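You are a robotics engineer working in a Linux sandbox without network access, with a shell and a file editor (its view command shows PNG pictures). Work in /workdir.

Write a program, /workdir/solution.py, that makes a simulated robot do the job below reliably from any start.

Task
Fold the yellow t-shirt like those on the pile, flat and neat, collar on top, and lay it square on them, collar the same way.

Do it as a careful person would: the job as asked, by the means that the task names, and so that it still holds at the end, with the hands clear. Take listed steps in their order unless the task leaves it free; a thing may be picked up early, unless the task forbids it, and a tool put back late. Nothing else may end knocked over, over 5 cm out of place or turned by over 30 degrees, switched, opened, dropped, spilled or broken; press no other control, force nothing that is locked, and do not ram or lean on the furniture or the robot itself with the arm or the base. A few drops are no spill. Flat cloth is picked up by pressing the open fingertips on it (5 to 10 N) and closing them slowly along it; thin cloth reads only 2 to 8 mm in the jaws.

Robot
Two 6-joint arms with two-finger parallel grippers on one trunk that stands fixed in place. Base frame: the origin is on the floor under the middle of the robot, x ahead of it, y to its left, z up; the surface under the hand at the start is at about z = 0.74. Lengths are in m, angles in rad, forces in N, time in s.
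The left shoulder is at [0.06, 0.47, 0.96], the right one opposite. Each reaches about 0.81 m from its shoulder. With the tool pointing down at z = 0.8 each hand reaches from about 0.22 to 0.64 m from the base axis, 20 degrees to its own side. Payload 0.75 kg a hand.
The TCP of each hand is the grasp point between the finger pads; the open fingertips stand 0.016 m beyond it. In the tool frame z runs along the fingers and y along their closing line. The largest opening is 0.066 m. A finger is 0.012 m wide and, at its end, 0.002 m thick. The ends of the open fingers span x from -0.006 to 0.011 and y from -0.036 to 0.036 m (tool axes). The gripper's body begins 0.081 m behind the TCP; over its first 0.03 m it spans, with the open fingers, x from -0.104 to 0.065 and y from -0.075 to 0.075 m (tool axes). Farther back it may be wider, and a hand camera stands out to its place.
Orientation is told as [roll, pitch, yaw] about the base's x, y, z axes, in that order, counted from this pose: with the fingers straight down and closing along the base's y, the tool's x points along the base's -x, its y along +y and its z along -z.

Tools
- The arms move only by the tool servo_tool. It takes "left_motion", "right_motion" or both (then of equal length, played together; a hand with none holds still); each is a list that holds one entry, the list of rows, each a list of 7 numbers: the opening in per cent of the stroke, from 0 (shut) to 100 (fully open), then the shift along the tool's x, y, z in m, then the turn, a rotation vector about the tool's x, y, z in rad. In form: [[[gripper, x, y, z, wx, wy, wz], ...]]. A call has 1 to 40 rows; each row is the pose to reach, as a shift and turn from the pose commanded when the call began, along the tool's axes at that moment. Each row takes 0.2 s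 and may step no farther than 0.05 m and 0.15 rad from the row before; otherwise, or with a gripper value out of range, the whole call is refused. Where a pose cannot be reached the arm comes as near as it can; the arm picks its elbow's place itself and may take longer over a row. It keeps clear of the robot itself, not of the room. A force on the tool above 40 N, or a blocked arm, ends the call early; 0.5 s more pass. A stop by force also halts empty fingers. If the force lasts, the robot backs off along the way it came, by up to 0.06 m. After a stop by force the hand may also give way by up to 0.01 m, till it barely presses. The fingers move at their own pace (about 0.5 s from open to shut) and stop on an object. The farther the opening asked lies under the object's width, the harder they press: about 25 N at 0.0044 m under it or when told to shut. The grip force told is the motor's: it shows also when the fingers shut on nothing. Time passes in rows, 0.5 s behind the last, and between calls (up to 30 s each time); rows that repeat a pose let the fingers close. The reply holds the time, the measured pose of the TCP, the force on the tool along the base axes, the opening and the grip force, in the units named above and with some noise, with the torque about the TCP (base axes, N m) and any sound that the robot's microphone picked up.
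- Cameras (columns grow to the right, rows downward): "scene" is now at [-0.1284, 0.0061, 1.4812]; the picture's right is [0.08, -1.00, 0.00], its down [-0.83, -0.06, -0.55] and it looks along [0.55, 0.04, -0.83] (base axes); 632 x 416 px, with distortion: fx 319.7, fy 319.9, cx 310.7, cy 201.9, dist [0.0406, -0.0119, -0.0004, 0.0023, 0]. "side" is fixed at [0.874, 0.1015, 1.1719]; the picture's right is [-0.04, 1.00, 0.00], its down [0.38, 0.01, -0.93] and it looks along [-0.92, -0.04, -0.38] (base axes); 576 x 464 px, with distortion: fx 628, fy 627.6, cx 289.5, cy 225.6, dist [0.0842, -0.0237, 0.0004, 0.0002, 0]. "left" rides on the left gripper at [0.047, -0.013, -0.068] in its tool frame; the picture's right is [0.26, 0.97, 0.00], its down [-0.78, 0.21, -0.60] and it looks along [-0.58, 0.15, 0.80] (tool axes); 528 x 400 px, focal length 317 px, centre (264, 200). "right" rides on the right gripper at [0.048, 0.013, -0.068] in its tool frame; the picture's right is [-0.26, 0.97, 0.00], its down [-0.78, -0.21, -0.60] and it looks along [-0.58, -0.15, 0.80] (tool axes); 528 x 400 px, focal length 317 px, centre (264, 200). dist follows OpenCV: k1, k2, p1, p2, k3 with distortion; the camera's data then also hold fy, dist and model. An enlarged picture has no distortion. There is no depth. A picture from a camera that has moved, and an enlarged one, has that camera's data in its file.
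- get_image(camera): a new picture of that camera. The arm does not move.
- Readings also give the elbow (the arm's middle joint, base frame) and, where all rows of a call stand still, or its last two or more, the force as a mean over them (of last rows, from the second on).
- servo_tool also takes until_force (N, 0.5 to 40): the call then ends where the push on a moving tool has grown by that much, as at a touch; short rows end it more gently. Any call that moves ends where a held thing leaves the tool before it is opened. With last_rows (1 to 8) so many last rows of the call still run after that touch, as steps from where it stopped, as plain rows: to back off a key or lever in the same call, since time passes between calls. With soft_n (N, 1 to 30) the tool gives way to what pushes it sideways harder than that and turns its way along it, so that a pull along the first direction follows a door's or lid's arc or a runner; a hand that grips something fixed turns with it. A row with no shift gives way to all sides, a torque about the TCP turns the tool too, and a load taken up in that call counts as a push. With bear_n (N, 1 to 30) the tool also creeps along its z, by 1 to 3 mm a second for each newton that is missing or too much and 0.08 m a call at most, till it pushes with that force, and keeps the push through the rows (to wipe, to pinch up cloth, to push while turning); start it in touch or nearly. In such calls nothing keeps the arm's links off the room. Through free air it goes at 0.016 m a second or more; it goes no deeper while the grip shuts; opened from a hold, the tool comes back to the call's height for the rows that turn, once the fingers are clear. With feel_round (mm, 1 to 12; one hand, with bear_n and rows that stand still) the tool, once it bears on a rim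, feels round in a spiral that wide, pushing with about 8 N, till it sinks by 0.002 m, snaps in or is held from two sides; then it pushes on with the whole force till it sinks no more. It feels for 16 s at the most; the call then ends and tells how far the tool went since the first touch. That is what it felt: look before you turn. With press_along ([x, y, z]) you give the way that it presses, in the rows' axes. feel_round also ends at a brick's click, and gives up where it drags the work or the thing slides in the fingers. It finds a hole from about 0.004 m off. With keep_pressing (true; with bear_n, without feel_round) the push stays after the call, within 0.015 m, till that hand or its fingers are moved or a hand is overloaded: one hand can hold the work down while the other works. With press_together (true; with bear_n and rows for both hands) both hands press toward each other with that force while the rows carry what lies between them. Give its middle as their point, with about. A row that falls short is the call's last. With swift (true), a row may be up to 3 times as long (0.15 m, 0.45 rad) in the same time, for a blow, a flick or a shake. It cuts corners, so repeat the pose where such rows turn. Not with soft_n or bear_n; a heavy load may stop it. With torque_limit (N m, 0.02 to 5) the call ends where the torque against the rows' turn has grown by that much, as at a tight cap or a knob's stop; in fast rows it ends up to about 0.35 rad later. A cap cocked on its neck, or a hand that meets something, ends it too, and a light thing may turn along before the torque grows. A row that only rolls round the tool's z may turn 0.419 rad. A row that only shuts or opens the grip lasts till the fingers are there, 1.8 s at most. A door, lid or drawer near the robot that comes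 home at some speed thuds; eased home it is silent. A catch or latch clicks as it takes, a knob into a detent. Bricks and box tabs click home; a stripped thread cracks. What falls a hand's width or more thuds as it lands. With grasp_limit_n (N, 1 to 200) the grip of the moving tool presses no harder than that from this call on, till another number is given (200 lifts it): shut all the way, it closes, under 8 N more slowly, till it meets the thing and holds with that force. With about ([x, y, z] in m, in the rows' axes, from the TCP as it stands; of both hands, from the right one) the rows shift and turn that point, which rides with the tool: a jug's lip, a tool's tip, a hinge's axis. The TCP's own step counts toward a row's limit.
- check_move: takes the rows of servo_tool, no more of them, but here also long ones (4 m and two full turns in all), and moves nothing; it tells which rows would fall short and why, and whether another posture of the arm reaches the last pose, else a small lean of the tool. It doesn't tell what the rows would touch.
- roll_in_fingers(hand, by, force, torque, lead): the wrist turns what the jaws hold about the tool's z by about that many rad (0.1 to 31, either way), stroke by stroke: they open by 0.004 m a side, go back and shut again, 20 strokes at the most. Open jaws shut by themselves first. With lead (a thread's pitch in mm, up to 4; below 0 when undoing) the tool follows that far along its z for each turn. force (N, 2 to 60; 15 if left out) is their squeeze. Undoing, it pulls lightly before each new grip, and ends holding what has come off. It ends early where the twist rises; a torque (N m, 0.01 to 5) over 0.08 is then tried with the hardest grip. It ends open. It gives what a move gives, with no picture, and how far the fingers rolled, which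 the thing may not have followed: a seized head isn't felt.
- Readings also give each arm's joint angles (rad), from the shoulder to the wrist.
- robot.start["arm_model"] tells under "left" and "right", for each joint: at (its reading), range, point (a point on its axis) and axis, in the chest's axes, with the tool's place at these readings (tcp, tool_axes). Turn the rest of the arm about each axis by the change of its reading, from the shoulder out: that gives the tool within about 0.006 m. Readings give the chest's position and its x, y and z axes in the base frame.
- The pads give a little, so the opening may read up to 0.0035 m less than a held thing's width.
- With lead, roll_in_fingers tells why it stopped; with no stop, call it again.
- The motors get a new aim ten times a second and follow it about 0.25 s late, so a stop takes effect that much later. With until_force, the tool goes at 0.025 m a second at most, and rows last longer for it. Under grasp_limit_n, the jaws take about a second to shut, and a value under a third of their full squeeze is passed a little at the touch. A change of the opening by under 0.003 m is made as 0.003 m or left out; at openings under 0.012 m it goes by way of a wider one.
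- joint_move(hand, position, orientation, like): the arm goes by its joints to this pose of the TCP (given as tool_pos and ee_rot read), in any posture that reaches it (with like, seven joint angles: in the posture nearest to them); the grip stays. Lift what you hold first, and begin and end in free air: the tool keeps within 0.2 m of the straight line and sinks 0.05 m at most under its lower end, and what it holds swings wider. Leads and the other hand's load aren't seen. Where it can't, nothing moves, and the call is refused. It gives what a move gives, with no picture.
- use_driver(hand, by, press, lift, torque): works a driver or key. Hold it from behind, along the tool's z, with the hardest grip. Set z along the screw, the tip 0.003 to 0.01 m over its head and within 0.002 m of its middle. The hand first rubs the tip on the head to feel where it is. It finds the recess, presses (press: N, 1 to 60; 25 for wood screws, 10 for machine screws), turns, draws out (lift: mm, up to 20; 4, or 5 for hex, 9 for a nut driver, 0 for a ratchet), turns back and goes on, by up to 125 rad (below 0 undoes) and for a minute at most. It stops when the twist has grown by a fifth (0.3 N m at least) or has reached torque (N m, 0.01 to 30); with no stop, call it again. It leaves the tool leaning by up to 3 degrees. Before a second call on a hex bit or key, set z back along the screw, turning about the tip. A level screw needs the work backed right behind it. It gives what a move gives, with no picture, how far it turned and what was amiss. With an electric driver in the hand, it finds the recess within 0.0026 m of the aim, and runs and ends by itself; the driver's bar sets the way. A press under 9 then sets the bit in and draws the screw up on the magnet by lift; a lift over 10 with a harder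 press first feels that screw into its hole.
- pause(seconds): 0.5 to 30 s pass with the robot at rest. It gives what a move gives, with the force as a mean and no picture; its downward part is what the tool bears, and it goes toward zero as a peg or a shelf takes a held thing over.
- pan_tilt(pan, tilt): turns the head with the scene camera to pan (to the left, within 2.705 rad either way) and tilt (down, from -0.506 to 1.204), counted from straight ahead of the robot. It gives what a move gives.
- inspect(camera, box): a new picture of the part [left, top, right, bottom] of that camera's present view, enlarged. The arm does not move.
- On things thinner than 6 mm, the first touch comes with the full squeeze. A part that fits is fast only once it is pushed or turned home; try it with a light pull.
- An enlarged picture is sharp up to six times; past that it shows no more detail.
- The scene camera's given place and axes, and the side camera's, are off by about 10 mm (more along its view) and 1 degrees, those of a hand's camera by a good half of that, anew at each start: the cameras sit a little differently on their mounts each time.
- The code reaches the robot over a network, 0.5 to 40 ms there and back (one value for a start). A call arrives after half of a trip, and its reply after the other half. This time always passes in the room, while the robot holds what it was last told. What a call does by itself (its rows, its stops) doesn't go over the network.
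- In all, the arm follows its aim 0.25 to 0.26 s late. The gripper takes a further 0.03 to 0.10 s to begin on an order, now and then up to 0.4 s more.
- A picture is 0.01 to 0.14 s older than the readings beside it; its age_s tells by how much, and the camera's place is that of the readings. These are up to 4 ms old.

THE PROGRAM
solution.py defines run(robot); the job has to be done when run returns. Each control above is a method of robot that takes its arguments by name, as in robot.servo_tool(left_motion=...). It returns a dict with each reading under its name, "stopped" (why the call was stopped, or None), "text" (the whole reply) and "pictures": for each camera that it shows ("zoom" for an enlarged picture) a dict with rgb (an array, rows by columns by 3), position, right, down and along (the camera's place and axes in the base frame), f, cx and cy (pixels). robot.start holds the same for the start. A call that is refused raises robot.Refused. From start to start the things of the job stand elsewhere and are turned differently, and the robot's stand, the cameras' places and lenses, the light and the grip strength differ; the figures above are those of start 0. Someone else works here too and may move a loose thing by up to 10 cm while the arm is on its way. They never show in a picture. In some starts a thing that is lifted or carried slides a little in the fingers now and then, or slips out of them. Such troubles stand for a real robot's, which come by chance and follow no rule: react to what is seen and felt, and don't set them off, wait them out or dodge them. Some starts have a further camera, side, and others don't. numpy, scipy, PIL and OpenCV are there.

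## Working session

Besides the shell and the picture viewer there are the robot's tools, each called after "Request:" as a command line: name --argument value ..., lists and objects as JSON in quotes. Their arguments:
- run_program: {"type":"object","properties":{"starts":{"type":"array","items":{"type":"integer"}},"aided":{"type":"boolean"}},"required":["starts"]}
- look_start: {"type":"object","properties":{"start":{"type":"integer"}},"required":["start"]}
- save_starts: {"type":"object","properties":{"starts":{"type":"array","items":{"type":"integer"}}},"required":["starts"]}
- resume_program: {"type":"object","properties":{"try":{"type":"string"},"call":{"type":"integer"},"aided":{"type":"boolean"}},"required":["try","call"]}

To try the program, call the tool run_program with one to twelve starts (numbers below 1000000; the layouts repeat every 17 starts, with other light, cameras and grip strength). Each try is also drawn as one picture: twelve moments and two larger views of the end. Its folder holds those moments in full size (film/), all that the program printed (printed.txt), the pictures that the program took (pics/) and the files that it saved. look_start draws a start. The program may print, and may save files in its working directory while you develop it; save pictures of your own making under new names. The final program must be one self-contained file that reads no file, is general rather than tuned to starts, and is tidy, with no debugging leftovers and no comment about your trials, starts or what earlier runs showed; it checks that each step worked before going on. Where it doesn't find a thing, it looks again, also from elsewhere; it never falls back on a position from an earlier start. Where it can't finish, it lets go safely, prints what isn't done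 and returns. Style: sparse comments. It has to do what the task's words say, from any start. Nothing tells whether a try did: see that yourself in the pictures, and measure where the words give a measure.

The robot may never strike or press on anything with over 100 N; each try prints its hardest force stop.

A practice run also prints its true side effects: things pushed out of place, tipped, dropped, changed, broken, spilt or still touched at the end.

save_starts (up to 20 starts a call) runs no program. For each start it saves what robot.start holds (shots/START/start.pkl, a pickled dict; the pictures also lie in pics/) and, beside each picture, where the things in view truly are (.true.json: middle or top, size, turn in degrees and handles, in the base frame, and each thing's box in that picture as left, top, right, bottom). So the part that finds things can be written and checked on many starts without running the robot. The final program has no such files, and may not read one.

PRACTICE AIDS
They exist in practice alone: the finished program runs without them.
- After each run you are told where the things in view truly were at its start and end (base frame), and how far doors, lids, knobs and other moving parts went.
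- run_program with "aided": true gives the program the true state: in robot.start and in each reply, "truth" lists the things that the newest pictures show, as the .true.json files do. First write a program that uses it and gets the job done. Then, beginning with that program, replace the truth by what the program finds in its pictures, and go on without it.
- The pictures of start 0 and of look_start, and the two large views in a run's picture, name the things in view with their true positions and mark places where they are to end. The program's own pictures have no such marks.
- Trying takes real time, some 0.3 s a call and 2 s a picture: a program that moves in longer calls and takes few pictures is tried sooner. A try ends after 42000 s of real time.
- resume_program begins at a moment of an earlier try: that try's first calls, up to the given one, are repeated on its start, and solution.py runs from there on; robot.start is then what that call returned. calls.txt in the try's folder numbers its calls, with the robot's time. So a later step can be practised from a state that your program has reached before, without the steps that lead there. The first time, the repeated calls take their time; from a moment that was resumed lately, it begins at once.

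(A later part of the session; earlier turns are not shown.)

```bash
                return edge_tool(h, yaw + 0.15 * SIDE[h] * t, 0.9 + 0.1 * t + V('arc') * 0.3 * np.sin(np.pi * t), 2.75 * SIDE[h] * t)
        else:
            holds = {}
            for h in HANDS:
                side = -SIDE[h] * (reach_out(view, frame, h, -0.05, -0.02) - 0.02)
                holds[h] = frame(A(u[abs(v - side) < 0.006].max() - 0.016, side)), yaw - SIDE[h] * np.pi / 2
            self.pinch(holds, view.centre, opening=0.036, rise=0.01, lean=0.55)
            starts = {h: self.tip(h) for h in HANDS}
            margin = 0.013 - np.mean([frame.local(p)[0] for p in starts.values()]) + 0.018

            def grip(h, t):
                return tool(self.yaw[h], 0.55 * way(self.yaw[h]))
        rise, fall = ((((0.02, 0.055, 0.1), (0.08, 0.09, 0.35), (0.17, 0.1, 0.6)), ((0.75, 0.085, 0.85), (0.97, 0.055, 1.0))),
                      (((0.02, 0.07, 0.1), (0.05, 0.13, 0.25), (0.11, 0.18, 0.45)), ((0.55, 0.175, 0.62), (0.75, 0.14, 0.78), (0.9, 0.1, 0.9), (0.98, 0.06, 1.0))))[V('arc')]
        self.carry([{**{h: self.place(h, starts[h] + x * back, TABLE + z, grip(h, t)) for h in HANDS}, 'spin': 0.25} for x, z, t in rise], step=0.04, swift=True)
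        shot(self, 'raised')  #D
        view = self.look('raised')
        u, v = frame.local(view.edge).T
        end = np.percentile(u[(abs(v) < 0.05) & (u < u.min() + 0.04)], 50)
        rim = v[u < end + 0.05]
        goal = frame(A(end - 0.022 + margin, (rim.min() + rim.max()) / 4))
        mid = (starts['left'] + starts['right']) / 2
        log('hem end', round(end, 3), frame(A(end, 0)).round(3), 'goal', goal.round(3), 'from', mid.round(3), 'margin', round(margin, 3), 'span', np.linalg.norm(starts['left'] - starts['right']).round(3))  #D
        self.carry([{**{h: self.place(h, starts[h] + x * (goal - mid), TABLE + z, grip(h, t)) for h in HANDS}, 'spin': 0.25} for x, z, t in fall], step=0.035, swift=True)
        self.set_down({h: (starts[h] + goal - mid, TABLE + 0.026, grip(h, 1.0)) for h in HANDS})
        st(self.arms, 'landed')  #D
        shot(self, 'landed')  #D
        if rolling:
            self.unclasp(0.036)
        else:
            self.let_go(50, {h: 0.015 * back for h in HANDS})

    def bundle(self, about, z):
        view = self.look('bundle', z)
        frame, size = rectangle(view.mask & hull(biggest(opened(view.yellow, 2))), about)
        log('bundle', frame.origin.round(3), round(np.degrees(frame.angle)), size.round(3), 'on pile', self.pile.frame.local(frame.origin).round(3), round(np.degrees(wrap(frame.angle - self.pile.frame.angle))))  #D
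        shot(self, 'bundle')  #D
        return view, frame, size

    def take_edge(self, view, frame, edge, inward, ground):
        """Nips the folded shirt where its outline crosses the line through the point edge along inward; gives the point held."""
        along, off = ((frame.local(view.edge) - edge) @ spin(heading(inward))).T
        edge = edge + inward * np.clip(along[abs(off) < 0.008].min(), -0.012, 0.03)
        self.nip({'right': (frame(edge), spin(frame.angle) @ inward, ground)}, 0.056, *NIPS[V('nip')])
        return edge + 0.026 * inward

    def tow(self, view, frame, edge, inward, goal, ground, height):
        """Takes the folded shirt by its edge and draws it to the frame goal; gives the heading it should have."""
        hold = self.take_edge(view, frame, edge, inward, ground)
        cost, frames = tow_path(frame, hold, goal)
        log('tow', hold.round(3), 'cost', round(cost, 2), 'to', round(np.degrees(frames[-1].angle)), 'want', round(np.degrees(goal.angle)), 'tip', frame.local(self.tip('right')).round(3))  #D
        z, yaw = self.pile.z, self.yaw['right'] - frame.angle

        def pose(f, lifted):
            tilt = 0.9 if inward @ spin(f.angle).T @ outward('right', f(hold)) > -0.5 else 0.5
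            return f(hold), lifted, tool(yaw + f.angle, tilt * spin(f.angle) @ inward)
        legs = []
        for f in frames[2::2] if np.linalg.norm(frame(hold) - goal(hold)) > 0.12 else frames[5::5]:
            gone, left = np.linalg.norm(f(hold) - frame(hold)), np.linalg.norm(f(hold) - goal(hold))
            top = z + 0.025 + height * np.clip(left / 0.1 - 0.3, 0, 1)
            legs.append({'right': self.place('right', *pose(f, min(top, ground + 0.035 + 0.8 * gone)))})
        for part in np.array_split(legs, 3 if len(legs) > 5 else 1):  #D
            self.carry(list(part), step=0.03)  #D
            shot(self, 'towing')  #D
        self.set_down({'right': pose(frames[-1], z + 0.014)})
        self.unclasp()
        return frames[-1].angle

    def hang(self, view, frame, size, goal):
        hold = self.take_edge(view, frame, A(-size[0] / 2, 0), A(1, 0), TABLE)
        yaw, z = self.yaw['right'] - frame.angle, self.pile.z
        self.carry([{'right': self.place('right', frame(hold + A(x, 0)), TABLE + up, tool(yaw + frame.angle, tilt * way(frame.angle)))}
                    for x, up, tilt in ((0.0, 0.07, 0.6), (0.02, 0.16, 0.4), (0.04, 0.27, 0.1))], step=0.04)
        shot(self, 'towing')  #D
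        far, end = goal(A(0.14, 0)), goal(hold)
        self.carry([{'right': self.place('right', far, z + 0.22, tool(yaw + goal.angle))}, {'right': (None,), 'rows': 2}], step=0.04)
        legs = [{'right': self.place('right', xy, up, tool(yaw + goal.angle, tilt * way(goal.angle)))}
                for (xy, up), tilt in zip(trail(far, end, z + 0.2, z + 0.025), (0.3, 0.6, 0.8, 0.8))]
        self.carry(legs[:2], step=0.03)
        shot(self, 'towing')  #D
        self.carry(legs[2:], step=0.03)
        shot(self, 'towing')  #D
        self.set_down({'right': (end, z + 0.014, tool(yaw + goal.angle, 0.8 * way(goal.angle)))})
        self.unclasp()
        return goal.angle

    def nudge(self, frame, goal):
        """Presses the open fingertips on the folded shirt and slides it to the frame goal."""
        a = self.arms
        at = 0.04 * unit(frame.local(goal.origin))
        yaw = nearest_yaw('right', frame(at), frame.angle + heading(at))
        p, R, _ = pinch_pose('right', frame(at) - self.eyes.offset('right'), yaw, self.pile.z + 0.012)
        aim = self.touch_down({'right': (p, R)}, 0.064, 6.5, 0.05)['right']
        move = goal(at) - frame(at)
        self.carry({'right': (aim + lift(move + 0.005 * unit(move), 0), turn(wrap(goal.angle - frame.angle) * UP) @ R), 'spin': 0.07}, step=0.012)
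        st(a, 'nudged', ('right',))  #D
        self.carry({'right': (a.cmd['right'][0] + 0.06 * UP,)})
        self.park(60)
        return goal.angle

    def stack(self, about):
        pile = self.pile = self.eyes.pile(0.78)
        view, frame, size = self.bundle(about, TABLE + 0.015)
        target = Frame(pile.frame(A(0.004, -0.002)), pile.frame.angle)
        if V('tow') == 'hang':
            about = self.hang(view, frame, size, target)
        elif V('tow') == 'corner':
            about = self.tow(view, frame, -size / 2, unit(A(0.7, 1)), target, TABLE, V('height'))
        else:
            stations = np.linspace(0.03 - size[0] / 2, size[0] / 2 - 0.06, 12)
            station = min(stations, key=lambda u: tow_path(frame, A(u, 0.026 - size[1] / 2), target)[0])
            about = self.tow(view, frame, A(station, -size[1] / 2), A(0, 1), target, TABLE, V('height'))
        for k in range(2):
            view, frame, size = self.bundle(about, pile.z + 0.012)
            miss = np.linalg.norm(frame(BOX * size) - target(BOX * size), axis=1).max()
            holds = [(A(u, s * size[1] / 2), A(0, -s)) for u in np.linspace(0.025 - size[0] / 2, size[0] / 2 - 0.05, 5) for s in (1, -1)]
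            holds += [(A(s * size[0] / 2, v), A(-s, 0)) for v in (-0.07, -0.035, 0, 0.035, 0.07) for s in (1, -1)]
            options = [(tow_path(frame, edge + 0.026 * inward, target)[0], i) for i, (edge, inward) in enumerate(holds)
                       if pile.gap(frame(edge - 0.012 * inward)) < 0.002]
            log('miss', round(miss, 3), [(round(c, 2), i) for c, i in sorted(options)[:4]])  #D
            if miss < 0.012 or time.time() - T0 > 6600:
                return
            if (V('nudge') + k) % 2 or not options:
                about = self.nudge(frame, target)
            else:
                about = self.tow(view, frame, *holds[min(options)[1]], target, pile.z + 0.002, 0.0)
        self.bundle(about, pile.z + 0.012)  #D


NIPS = (0.3, 0.008), (0.65, 0.024)
PLAN = {  #D
    #    hem  sleeve half arc nip tow      height nudge
    0: (0.047, 1, 0, 0, 0, 'edge', 0.07, 1),
    2: (0.047, 1, 2, 1, 1, 'corner', 0.03, 0),
    3: (0.047, 0, 1, 0, 0, 'edge', 0.07, 1),
    4: (0.047, 1, 0, 1, 0, 'corner', 0.06, 1),
    5: (0.035, 1, 2, 0, 1, 'edge', 0.02, 0),
    6: (0.035, 0, 0, 0, 1, 'edge', 0.04, 1),
    7: (0.035, 1, 1, 1, 0, 'hang', 0.0, 0),
    9: (0.047, 0, 2, 1, 0, 'corner', 0.02, 1),
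    10: (0.047, 1, 1, 0, 1, 'edge', 0.02, 0),
    11: (0.035, 0, 0, 1, 1, 'edge', 0.09, 0),
    13: (0.047, 1, 2, 0, 1, 'hang', 0.0, 1),
    16: (0.047, 1, 0, 0, 0, 'edge', 0.03, 0)}
def V(name): return PLAN.get(VARIANT, PLAN[0])['hem sleeve half arc nip tow height nudge'.split().index(name)]  #D


def run(robot):
    global VARIANT
    VARIANT = layout(robot)
    job = Job(robot)
    try:
        frame = job.spread()
        view = job.fold_sides(frame)
        job.fold_half(view, frame)
        job.stack(wrap(frame.angle + np.pi))
    except Setback as why:
        log('FAILED', why)  #D
        job.put_down()
        job.look('failed')
E
cat >> e1.py <<'E'
def hand_shot(job,h,tag):
    N[0]+=1
    cv2.imwrite('h%02d_%s_%s.jpg'%(N[0],tag,h),job.robot.get_image(camera=h)['pictures'][h]['rgb'][:,:,::-1])
E
./mk.sh core.py e1.py see.py shape.py act.py job.py
python3 - <<'E'
import re
s=open('/workdir/dev/fake.py').read()
s=s.replace("""        r['t']+=0.2*n+0.5""","""        for i in range(n):
            g=gap(*[track[h][i] if h in track else (np.array(r[h+'_tool_pos']),Rot.from_euler('xyz',r[h+'_ee_rot']).as_matrix()@DOWN) for h in('left','right')])
            if g<0.035: print('HANDS CLOSE',round(g,3),[track[h][i][0].round(3) for h in track])
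        for h in('left','right'): r[h+'_force']=[0,0,10]
        r['t']+=0.2*n+0.5""")
s=s.replace("r=s.r=dict(s.r); m=","track={}; r=s.r=dict(s.r); m=")
s=s.replace("j=ik(h,P,M);","track.setdefault(h,[]).append((P,M)); j=ik(h,P,M);")
s=s.replace("class Fake:","""from scipy.spatial import cKDTree
def blk(x,y,z): return np.stack(np.meshgrid(*[np.linspace(a,b,max(2,int((b-a)/0.012)+1)) for a,b in(x,y,z)]),-1).reshape(-1,3)
PTS=np.vstack([blk((-0.104,0.065),(-0.03,0.03),(-0.13,-0.081)),blk((-0.04,0.02),(-0.075,0.075),(-0.11,-0.081)),blk((0.025,0.075),(-0.03,0.03),(-0.1,-0.055)),blk((-0.03,0.03),(-0.03,0.03),(-0.22,-0.13)),blk((-0.008,0.011),(-0.02,0.02),(-0.08,0.016))])
def gap(a,b):
    if np.linalg.norm(a[0]-b[0])>0.36: return 1
    return cKDTree(a[0]+PTS@a[1].T).query(b[0]+PTS@b[1].T)[0].min()
class Fake:""")
open('/workdir/dev/fake.py','w').write(s)
s=open('/workdir/dev/dry.py').read()
s=s[:s.index("if __name__")].replace("m.shot=lambda *a:None;","m.shot=lambda *a:None; m.hand_shot=m.shot;")+'''if __name__=='__main__':
  m.log=lambda *a: print('      ',*a) if a[0] in ('tow','miss','bundle','half','hem end') else None
  for arg in sys.argv[1:]:
    k,var=map(int,arg.split(':'))
    j=mk(k,var); near,far=j.lane(); print('=====',k,var,'lane',near,far)
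    v=draw(A([0.3,0.0],[0.5,0.0],[0.5,0.2],[0.3,0.2])); j.eyes.shirt=lambda z=0:v
    if arg==sys.argv[1]:
      stage('draw',j); j.draw_out(v,j.loose_tip(v,[])); j.pinch({'right':(A(0.33,0.04),-2.0)},v.centre); stage('lay',j); j.lay_out(0.33); print(j.next_corners(v),j.loose_tip(v,['ends']),j.loose_tip(v,['drawn']*2))
      stage('sleeves',j); j.pinch({'right':(A(0.53,-0.06),-0.8),'left':(A(0.27,0.3),1.9)},v.centre); j.lay_out(0.42)
    fr=m.Frame((0.11,0.05),np.pi); v=draw(fr(m.SHAPE)); hands=j.hem_corners(v)
    j.front_faces_me=lambda:arg==sys.argv[1]
    v1=draw(m.Frame((0.39,-0.02),1.75)(m.SHAPE+A(0.4,0))); j.eyes.shirt=lambda z=0:v1
    stage('hem',j); j.lay_by_hem(v,hands)
    fr=m.Frame(far-0.405*m.unit(far-near),m.heading(near-far)); v=draw(fr(m.SHAPE*(1,1))); print(j.lies_flat(v).origin)
    strip=draw(fr(box(0.0,-0.415))); one=draw(fr(np.c_[m.SHAPE[:,0],m.SHAPE[:,1].clip(-0.095,0.2)])); vs=[draw(fr(m.SHAPE.clip(-1,0.2))),one,one,strip,strip]; j.eyes.shirt=lambda z=0:vs.pop(0)
    stage('sides',j); v=j.fold_sides(fr)
    vs=[draw(fr(box(-0.05,-0.4)))]; stage('half',j); j.fold_half(v,fr)
    cur=[m.Frame(fr(A(-0.31,0)),fr.angle+np.pi)]; j.eyes.shirt=lambda z=0:draw(cur[0](m.BOX*m.FOLDED))
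    un=j.unclasp
    def un2(*a): un(*a); cur[0]=m.Frame(j.pile.frame(A(*np.random.randn(2))*0.02),j.pile.frame.angle+0.15*np.random.randn())
    j.unclasp=un2
    stage('stack',j); j.stack(cur[0].angle); stage('end',j)
'''
open('/workdir/dev/dry.py','w').write(s)
E
time python3 dry.py 0:0 2:2 3:3 4:4 2>&1 | cut -c1-200 | awk '!/^(HANDS|JOINT|LOW|OUT)/{c=0;print;next} c++<3{print}'
```

```text
built
===== 0 0 lane [0.205 0.   ] [0.655 0.   ]
-- draw 1.5
-- lay 16.6
{'left': array([0.302, 0.2  ]), 'right': array([0.5  , 0.002])} [0.5   0.002] [0.5   0.002]
-- sleeves 27.5
-- hem 43.4
HANDS CLOSE 0.034 [array([0.26 , 0.029, 0.859]), array([0.544, 0.027, 0.858])]
HANDS CLOSE 0.032 [array([ 0.253, -0.014,  0.82 ]), array([0.535, 0.017, 0.818])]
HANDS CLOSE 0.023 [array([ 0.247, -0.044,  0.846]), array([ 0.514, -0.013,  0.84 ])]
[0.25038942 0.00033973]
-- sides 69.1
-- half 99.7
       hem end -0.4 [0.65 0.  ] goal [0.625 0.001] from [0.266 0.   ] margin 0.047 span 0.148
-- stack 111.7
       bundle [ 0.56 -0.  ] -2 [0.235 0.196] on pile [-0.038  0.4  ] 11
       tow [ 0.005 -0.068] cost 0.02 to -13 want -13 tip [ 0.005 -0.048]
       bundle [ 0.538 -0.386] -4 [0.236 0.197] on pile [0.027 0.019] 9
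       miss 0.054 [(np.float64(0.05), 11), (np.float64(0.11), 13), (np.float64(0.17), 15), (np.float64(0.2), 17)]
       bundle [ 0.538 -0.386] -4 [0.236 0.197] on pile [0.027 0.019] 9
       miss 0.054 [(np.float64(0.05), 11), (np.float64(0.11), 13), (np.float64(0.17), 15), (np.float64(0.2), 17)]
       tow [-0.091 -0.07 ] cost 0.05 to -10 want -13 tip [-0.071 -0.07 ]
JOINT right [ 0.442 -0.449  0.826] [ 0.11  1.2  -0.97 -0.96  0.12 -0.45] 0.73
JOINT right [ 0.435 -0.448  0.822] [ 0.13  1.19 -1.08 -2.4   0.21  1.02] 1.47
JOINT right [ 0.428 -0.448  0.819] [ 0.16  1.16 -1.2  -2.7   0.43  1.35] 0.33
       bundle [ 0.517 -0.41 ] -7 [0.238 0.198] on pile [ 0.012 -0.009] 6
-- end 144.6
===== 2 2 lane [0.205 0.   ] [0.655 0.   ]
-- hem 1.3
[0.25038942 0.00033973]
-- sides 12.6
-- half 43.0
       hem end -0.4 [0.65 0.  ] goal [0.631 0.001] from [0.278 0.   ] margin 0.041 span 0.156
-- stack 58.3
       bundle [ 0.56 -0.  ] -2 [0.235 0.196] on pile [0.255 0.284] -24
JOINT right [ 0.446 -0.086  0.816] [ 0.74  0.82 -0.77  0.62  0.2   0.81] 0.19
JOINT right [ 0.446 -0.086  0.791] [ 0.74  0.76 -0.83  0.83  0.15  0.59] 0.22
JOINT right [ 0.446 -0.086  0.766] [ 0.74  0.7  -0.88  1.17  0.12  0.26] 0.34
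       tow [-0.099 -0.072] cost 0.2 to 28 want 22 tip [-0.093 -0.063]
JOINT right [ 0.46  -0.087  0.813] [ 0.69  0.79 -0.8   1.28  0.22  0.07] 0.86
       bundle [ 0.423 -0.366] 36 [0.236 0.197] on pile [-0.009 -0.004] 14
       miss 0.046 [(np.float64(0.93), 16), (np.float64(2.86), 2)]
       tow [0.09  0.035] cost 0.92 to 27 want 22 tip [0.08  0.035]
       bundle [ 0.419 -0.323] 29 [0.237 0.2  ] on pile [0.004 0.038] 7
       miss 0.057 [(np.float64(0.01), 7), (np.float64(0.09), 5), (np.float64(0.17), 3), (np.float64(0.19), 1)]
       bundle [ 0.419 -0.323] 29 [0.236 0.199] on pile [0.004 0.038] 7
-- end 90.2
===== 3 3 lane [0.205 0.   ] [0.655 0.   ]
-- hem 1.5
[0.25038942 0.00033973]
-- sides 12.8
-- half 42.6
JOINT left [0.278 0.081 0.782] [-0.9   0.9  -1.   -1.37  0.37  0.36] 1.11
JOINT left [0.278 0.091 0.775] [-0.79  0.81 -1.23 -2.1   0.69  1.19] 0.83
JOINT right [ 0.278 -0.081  0.782] [ 0.9   0.9  -1.    1.37  0.37 -0.36] 1.11
       hem end -0.4 [0.65 0.  ] goal [0.631 0.001] from [0.278 0.   ] margin 0.041 span 0.156
-- stack 64.2
       bundle [ 0.56 -0.  ] -2 [0.235 0.196] on pile [0.164 0.288] -17
       tow [-0.035 -0.069] cost 0.01 to 15 want 15 tip [-0.035 -0.049]
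       bundle [ 0.49  -0.303] 2 [0.236 0.196] on pile [0.018 0.013] -13
       miss 0.055 [(np.float64(0.11), 3), (np.float64(0.18), 5), (np.float64(0.5), 1), (np.float64(1.14), 15)]
       bundle [ 0.49  -0.303] 2 [0.235 0.195] on pile [0.018 0.013] -13
       miss 0.056 [(np.float64(0.11), 3), (np.float64(0.18), 5), (np.float64(0.52), 1), (np.float64(1.15), 15)]
       tow [-0.053 -0.067] cost 0.11 to 9 want 15 tip [-0.053 -0.047]
       bundle [ 0.44  -0.334] 21 [0.236 0.196] on pile [-0.038 -0.003] 6
-- end 97.1
===== 4 4 lane [0.205 0.   ] [0.655 0.   ]
-- hem 1.3
[0.25038942 0.00033973]
-- sides 12.6
-- half 43.0
       hem end -0.4 [0.65 0.  ] goal [0.625 0.001] from [0.266 0.   ] margin 0.047 span 0.148
-- stack 55.6
       bundle [ 0.56 -0.  ] -2 [0.235 0.196] on pile [0.246 0.346] -17
       tow [-0.099 -0.072] cost 0.24 to 16 want 15 tip [-0.088 -0.056]
       bundle [ 0.409 -0.369] 16 [0.234 0.195] on pile [0.005 0.029] 1
       miss 0.033 [(np.float64(0.03), 5), (np.float64(0.05), 7), (np.float64(0.1), 3), (np.float64(0.1), 9)]
       bundle [ 0.409 -0.369] 16 [0.234 0.195] on pile [0.005 0.029] 1
       miss 0.033 [(np.float64(0.03), 5), (np.float64(0.05), 7), (np.float64(0.1), 3), (np.float64(0.1), 9)]
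       tow [-0.013 -0.07 ] cost 0.03 to 17 want 15 tip [-0.012 -0.049]
       bundle [ 0.392 -0.398] 14 [0.235 0.195] on pile [-0.019  0.005] -1
-- end 88.7
real	0m6.372s
user	0m6.320s
sys	0m0.164s
```

```bash
cd /workdir/dev; wc -l core.py e1.py see.py shape.py act.py job.py; cat core.py e1.py
```

```text
  192 core.py
   47 e1.py
  204 see.py
  129 shape.py
  205 act.py
  424 job.py
 1201 total
import numpy as np, cv2, time, json
from scipy.optimize import least_squares
from scipy.spatial import cKDTree
from scipy.spatial.transform import Rotation as Rot

HANDS = ('left', 'right')
SIDE = {'left': 1.0, 'right': -1.0}
DOWN = np.diag([-1.0, 1.0, -1.0])
TABLE = 0.74
A = lambda *v: np.array(v, float)


def unit(v):
    v = np.asarray(v, float)
    return v / (np.linalg.norm(v) + 1e-12)


def heading(v):
    return np.arctan2(v[1], v[0])


def way(angle):
    return A(np.cos(angle), np.sin(angle))


def wrap(angle):
    return (angle + np.pi) % (2 * np.pi) - np.pi


def turn(v):
    return Rot.from_rotvec(v).as_matrix()


def tool(yaw=0.0, lean=(0.0, 0.0)):
    """Fingers down, turned by yaw, then their tips leaned toward the level vector lean (rad)."""
    return turn([lean[1], -lean[0], 0]) @ turn([0, 0, yaw]) @ DOWN


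def edge_tool(h, yaw, tilt, roll=0.0):
    """Fingers tilted from the hand's own side across the heading yaw, one above the other unless rolled."""
    return tool(yaw + roll, tilt * way(yaw - SIDE[h] * np.pi / 2))


def project(cam, pts):
    q = np.asarray(pts, float) - cam['position']
    z = q @ cam['along']
    x, y = q @ cam['right'] / z, q @ cam['down'] / z
    if cam.get('dist') is not None:
        k1, k2, p1, p2, k3 = cam['dist']
        r = np.minimum(x * x + y * y, 2.5)
        g = 1 + r * (k1 + r * (k2 + r * k3))
        x, y = x * g + 2 * p1 * x * y + p2 * (r + 2 * x * x), y * g + p1 * (r + 2 * y * y) + 2 * p2 * x * y
    return np.stack([cam['f'] * x + cam['cx'], cam.get('fy', cam['f']) * y + cam['cy']], -1)


def rays(cam, px):
    px = np.asarray(px, float)
    K = np.array([[cam['f'], 0, cam['cx']], [0, cam.get('fy', cam['f']), cam['cy']], [0, 0, 1]])
    d = cam.get('dist')
    n = cv2.undistortPoints(px.reshape(-1, 1, 2), K, None if d is None else np.asarray(d, float)).reshape(px.shape)
    return n[..., :1] * cam['right'] + n[..., 1:] * cam['down'] + cam['along']


def on_plane(cam, px, z):
    d = rays(cam, px)
    return cam['position'] + d * ((z - cam['position'][2]) / d[..., 2:])


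def slack(h, p, R):
    """How far (m) the wrist stays inside the arm's reach at this tool pose."""
    w = p - 0.2 * R[:, 2] - A(0.06, 0.47 * SIDE[h], 0.96)
    droop = max(0.0, 0.16 - np.arctan2(w[2], np.hypot(w[0], w[1])))
    return min(0.588, 0.6 * np.cos(droop)) - np.linalg.norm(w)


def outward(h, p):
    return unit(p[:2] - A(0.06, 0.47 * SIDE[h]))


def in_reach(h, p, R):
    """R, leaned away from the shoulder by as little as brings p into reach."""
    if slack(h, p, R) >= 0:
        return R
    out = unit(p - A(0.06, 0.47 * SIDE[h], 0.96))
    axis = unit(np.cross(R[:, 2], out))
    lo, hi = 0.0, np.arccos(np.clip(R[:, 2] @ out, -1, 1))
    for _ in range(12):
        mid = (lo + hi) / 2
        lo, hi = (lo, mid) if slack(h, p, turn(axis * mid) @ R) >= 0 else (mid, hi)
    return turn(axis * hi) @ R


BODY = np.array([[0.075, 0.03, -0.055], [0.075, -0.03, -0.055], [-0.104, 0.03, -0.081], [-0.104, -0.03, -0.081],
                 [0.02, 0.075, -0.081], [0.02, -0.075, -0.081], [-0.04, 0.075, -0.081], [-0.04, -0.075, -0.081],
                 [0, 0.04, 0.016], [0, -0.04, 0.016]])


def platform_gap(p, R):
    q = p + BODY @ R.T
    return np.maximum(q[:, 0] - 0.185, q[:, 2] - 0.845).min()


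def pinch_pose(h, xy, yaw, z=TABLE, least_lean=0.0):
    """TCP pose with both fingertips level on xy, turned as nearly to yaw as the reach allows, and its margin."""
    home = heading(outward(h, xy))
    yaw = home + (yaw - home + np.pi / 2) % np.pi - np.pi / 2
    best = None
    for dy in sorted(np.arange(-2.4, 2.41, 0.08), key=abs):
        y = yaw + dy
        if abs(y - home) > 1.9 or (best and best[0] < abs(dy)):
            continue
        for lean in np.arange(least_lean, 0.76, 0.05) if least_lean else sorted(np.arange(-0.45, 0.76, 0.05), key=abs):
            R = tool(y, lean * way(y))
            p = A(xy[0], xy[1], z + 0.008 * abs(np.sin(lean))) - 0.016 * R[:, 2]
            s = min(slack(h, p, R), slack(h, p + A(0, 0, 0.05), R), platform_gap(p, R))
            cost = abs(dy) + abs(lean) * 0.8 + 100 * max(0, -s)
            if best is None or cost < best[0]:
                best = (cost, p, R, s)
            if s >= 0:
                break
    return best[1:]


def pinch_yaw(h, xy, yaw):
    R = pinch_pose(h, xy, yaw)[1]
    return heading([R[1, 1], -R[0, 1]])


class Arms:
    def __init__(self, robot):
        self.robot = robot
        self.r = robot.start
        self.cmd = {h: self.pose(h) for h in HANDS}
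        self.grip = {h: 100.0 if self.r[h + '_width'] > 0.012 else 0.0 for h in HANDS}

    def pose(self, h):
        return np.array(self.r[h + '_tool_pos']), Rot.from_euler('xyz', self.r[h + '_ee_rot']).as_matrix() @ DOWN

    def pos(self, h):
        return np.array(self.r[h + '_tool_pos'])

    def play(self, paths, **kw):
        """paths: hand -> equally long lists of (position, rotation, opening)."""
        while all(paths.values()):
            rows = {h: np.array([[g, *self.cmd[h][1].T @ (p - self.cmd[h][0]), *Rot.from_matrix(self.cmd[h][1].T @ R).as_rotvec()]
                                 for p, R, g in path[:40]]) for h, path in paths.items()}
            n = min(np.r_[np.linalg.norm(r[:, 4:], axis=1) > 2.6, True].argmax() for r in rows.values())
            self.r = self.robot.servo_tool(**{h + '_motion': [r[:n].tolist()] for h, r in rows.items()}, **kw)
            for h, path in paths.items():
                self.cmd[h], self.grip[h] = path[n - 1][:2], path[n - 1][2]
            paths = {h: path[n:] for h, path in paths.items()}
            if self.r['stopped']:
                for h in paths:
                    self.cmd[h] = self.pose(h)
                return False
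        return True

    def go(self, legs, step=0.047, **kw):
        """legs: list of {hand: (position, rotation, opening)}; None keeps a value. A leg may hold 'step' or 'rows'."""
        if isinstance(legs, dict):
            legs = [legs]
        hands = [h for h in HANDS if any(h in leg for leg in legs)]
        now = {h: (*self.cmd[h], self.grip[h]) for h in hands}
        paths = {h: [] for h in hands}
        spin = 0.42 if kw.get('swift') else 0.14
        for leg in legs:
            to = {h: tuple(n if v is None else v for v, n in zip((*leg.get(h, ()), None, None, None), now[h])) for h in hands}
            w = {h: Rot.from_matrix(now[h][1].T @ to[h][1]).as_rotvec() for h in hands}

            def at(h, t):
                p = now[h][0] + t * (to[h][0] - now[h][0])
                return p, in_reach(h, p, now[h][1] @ turn(t * w[h])), now[h][2] + t * (to[h][2] - now[h][2])

            ts = np.linspace(0, 1, 25)
            cost = np.full(24, leg.get('rows', 1) / 24.0)
            for h in hands:
                fine = [at(h, t) for t in ts]
                fine[0] = now[h]
                ang = Rot.from_matrix([u[1].T @ v[1] for u, v in zip(fine, fine[1:])]).magnitude()
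                cost = np.maximum(cost, np.maximum(ang / leg.get('spin', spin), np.linalg.norm(to[h][0] - now[h][0]) / 24 / leg.get('step', step)))
            total = np.r_[0, np.cumsum(cost)]
            n = int(np.ceil(total[-1] - 1e-6))
            for h in hands:
                for t in np.interp(np.arange(1, n + 1) / n * total[-1], total, ts):
                    p, R, g = at(h, t)
                    last = paths[h][-1][1] if paths[h] else self.cmd[h][1]
                    v = Rot.from_matrix(last.T @ R).as_rotvec()
                    if np.linalg.norm(v) > spin * 1.05:
                        R = last @ turn(unit(v) * spin * 1.05)
                    paths[h].append((p, R, g))
            now = {h: paths[h][-1] for h in hands}
        return self.play(paths, **kw)


CENTRES={0: [0.356, 0.144], 1: [0.31, 0.058], 2: [0.432, 0.026], 3: [0.407, 0.064], 4: [0.335, 0.037], 5: [0.369, -0.013], 6: [0.37, 0.004], 7: [0.435, 0.064], 8: [0.367, -0.008], 9: [0.437, 0.112], 10: [0.408, 0.106], 11: [0.479, 0.067], 12: [0.42, 0.076], 13: [0.43, 0.149], 14: [0.363, 0.149], 15: [0.389, 0.153], 16: [0.478, 0.121]}
def layout(robot):
    c=shirt(robot.start)['centre']
    return min(CENTRES,key=lambda s:np.hypot(CENTRES[s][0]-c[0],CENTRES[s][1]-c[1]))
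def shirt(r):
    return next((t for t in r.get('truth',[]) if 'own_corners' in t),None)
def st(a,tag='',hands=HANDS):
    r=a.r; print('%s t=%.1f real=%.0f'%(tag,r['t'],time.time()-T0),r['stopped'] or '',[l for l in r['text'].split('\n') if l.split(':')[0] not in r or 'sound' in l] or '')
    for h in hands: print('    ',h[0],r[h+'_tool_pos'],'err',((a.pos(h)-a.cmd[h][0])*1000).round().astype(int),'rerr %.2f'%Rot.from_matrix(a.pose(h)[1].T@a.cmd[h][1]).magnitude(),'F',r[h+'_force'],'w',r[h+'_width'],r[h+'_finger_force'])
def tr(r):
    t=shirt(r)
    if t: print('     truth',t['own_corners'],'neck',t['neck'],'open',t['lies_open'],'top',t['top_z'])
    return t
def snap(robot,*cams):
    for c in cams: r=robot.get_image(camera=c) if isinstance(c,str) else robot.inspect(camera='scene',box=c)
    return tr(r)
T0=time.time()
import pickle,sys,builtins
LOG=open('log.txt','w',buffering=1)
def log(*a): builtins.print(*a,file=LOG)
_st,_tr=st,tr
def _redir(f):
    def g(*a,**k):
        so=sys.stdout; sys.stdout=LOG
        try: return f(*a,**k)
        finally: sys.stdout=so
    return g
st,tr=_redir(_st),_redir(_tr)
N=[0]
def shot(job,tag):
    N[0]+=1; r=job.robot.inspect(camera='scene',box=[150,40,560,330]); tr(r)
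    cv2.imwrite('v%02d_%s.jpg'%(N[0],tag),r['pictures']['zoom']['rgb'][:,:,::-1])
    if 'side' in job.robot.start.get('pictures',{}):
        cv2.imwrite('w%02d_%s.jpg'%(N[0],tag),job.robot.get_image(camera='side')['pictures']['side']['rgb'][:,:,::-1])
    log('v%02d_%s'%(N[0],tag))
def keep(job,view,tag,marks=()):
    N[0]+=1; name='v%02d_%s'%(N[0],tag)
    T=tr(job.robot.check_move(left_motion=[[[50,0,0,0,0,0,0]]]))
    cv2.imwrite(name+'_raw.png',view.im[:,:,::-1].astype(np.uint8))
    json.dump({'truth':T,'marks':[list(map(float,m)) for m in marks],'fix':job.eyes.fix.tolist()},open(name+'.json','w'))
    log(name,'area %.4f'%view.area)
    return T
def hand_shot(job,h,tag):
    N[0]+=1
    cv2.imwrite('h%02d_%s_%s.jpg'%(N[0],tag,h),job.robot.get_image(camera=h)['pictures'][h]['rgb'][:,:,::-1])
```

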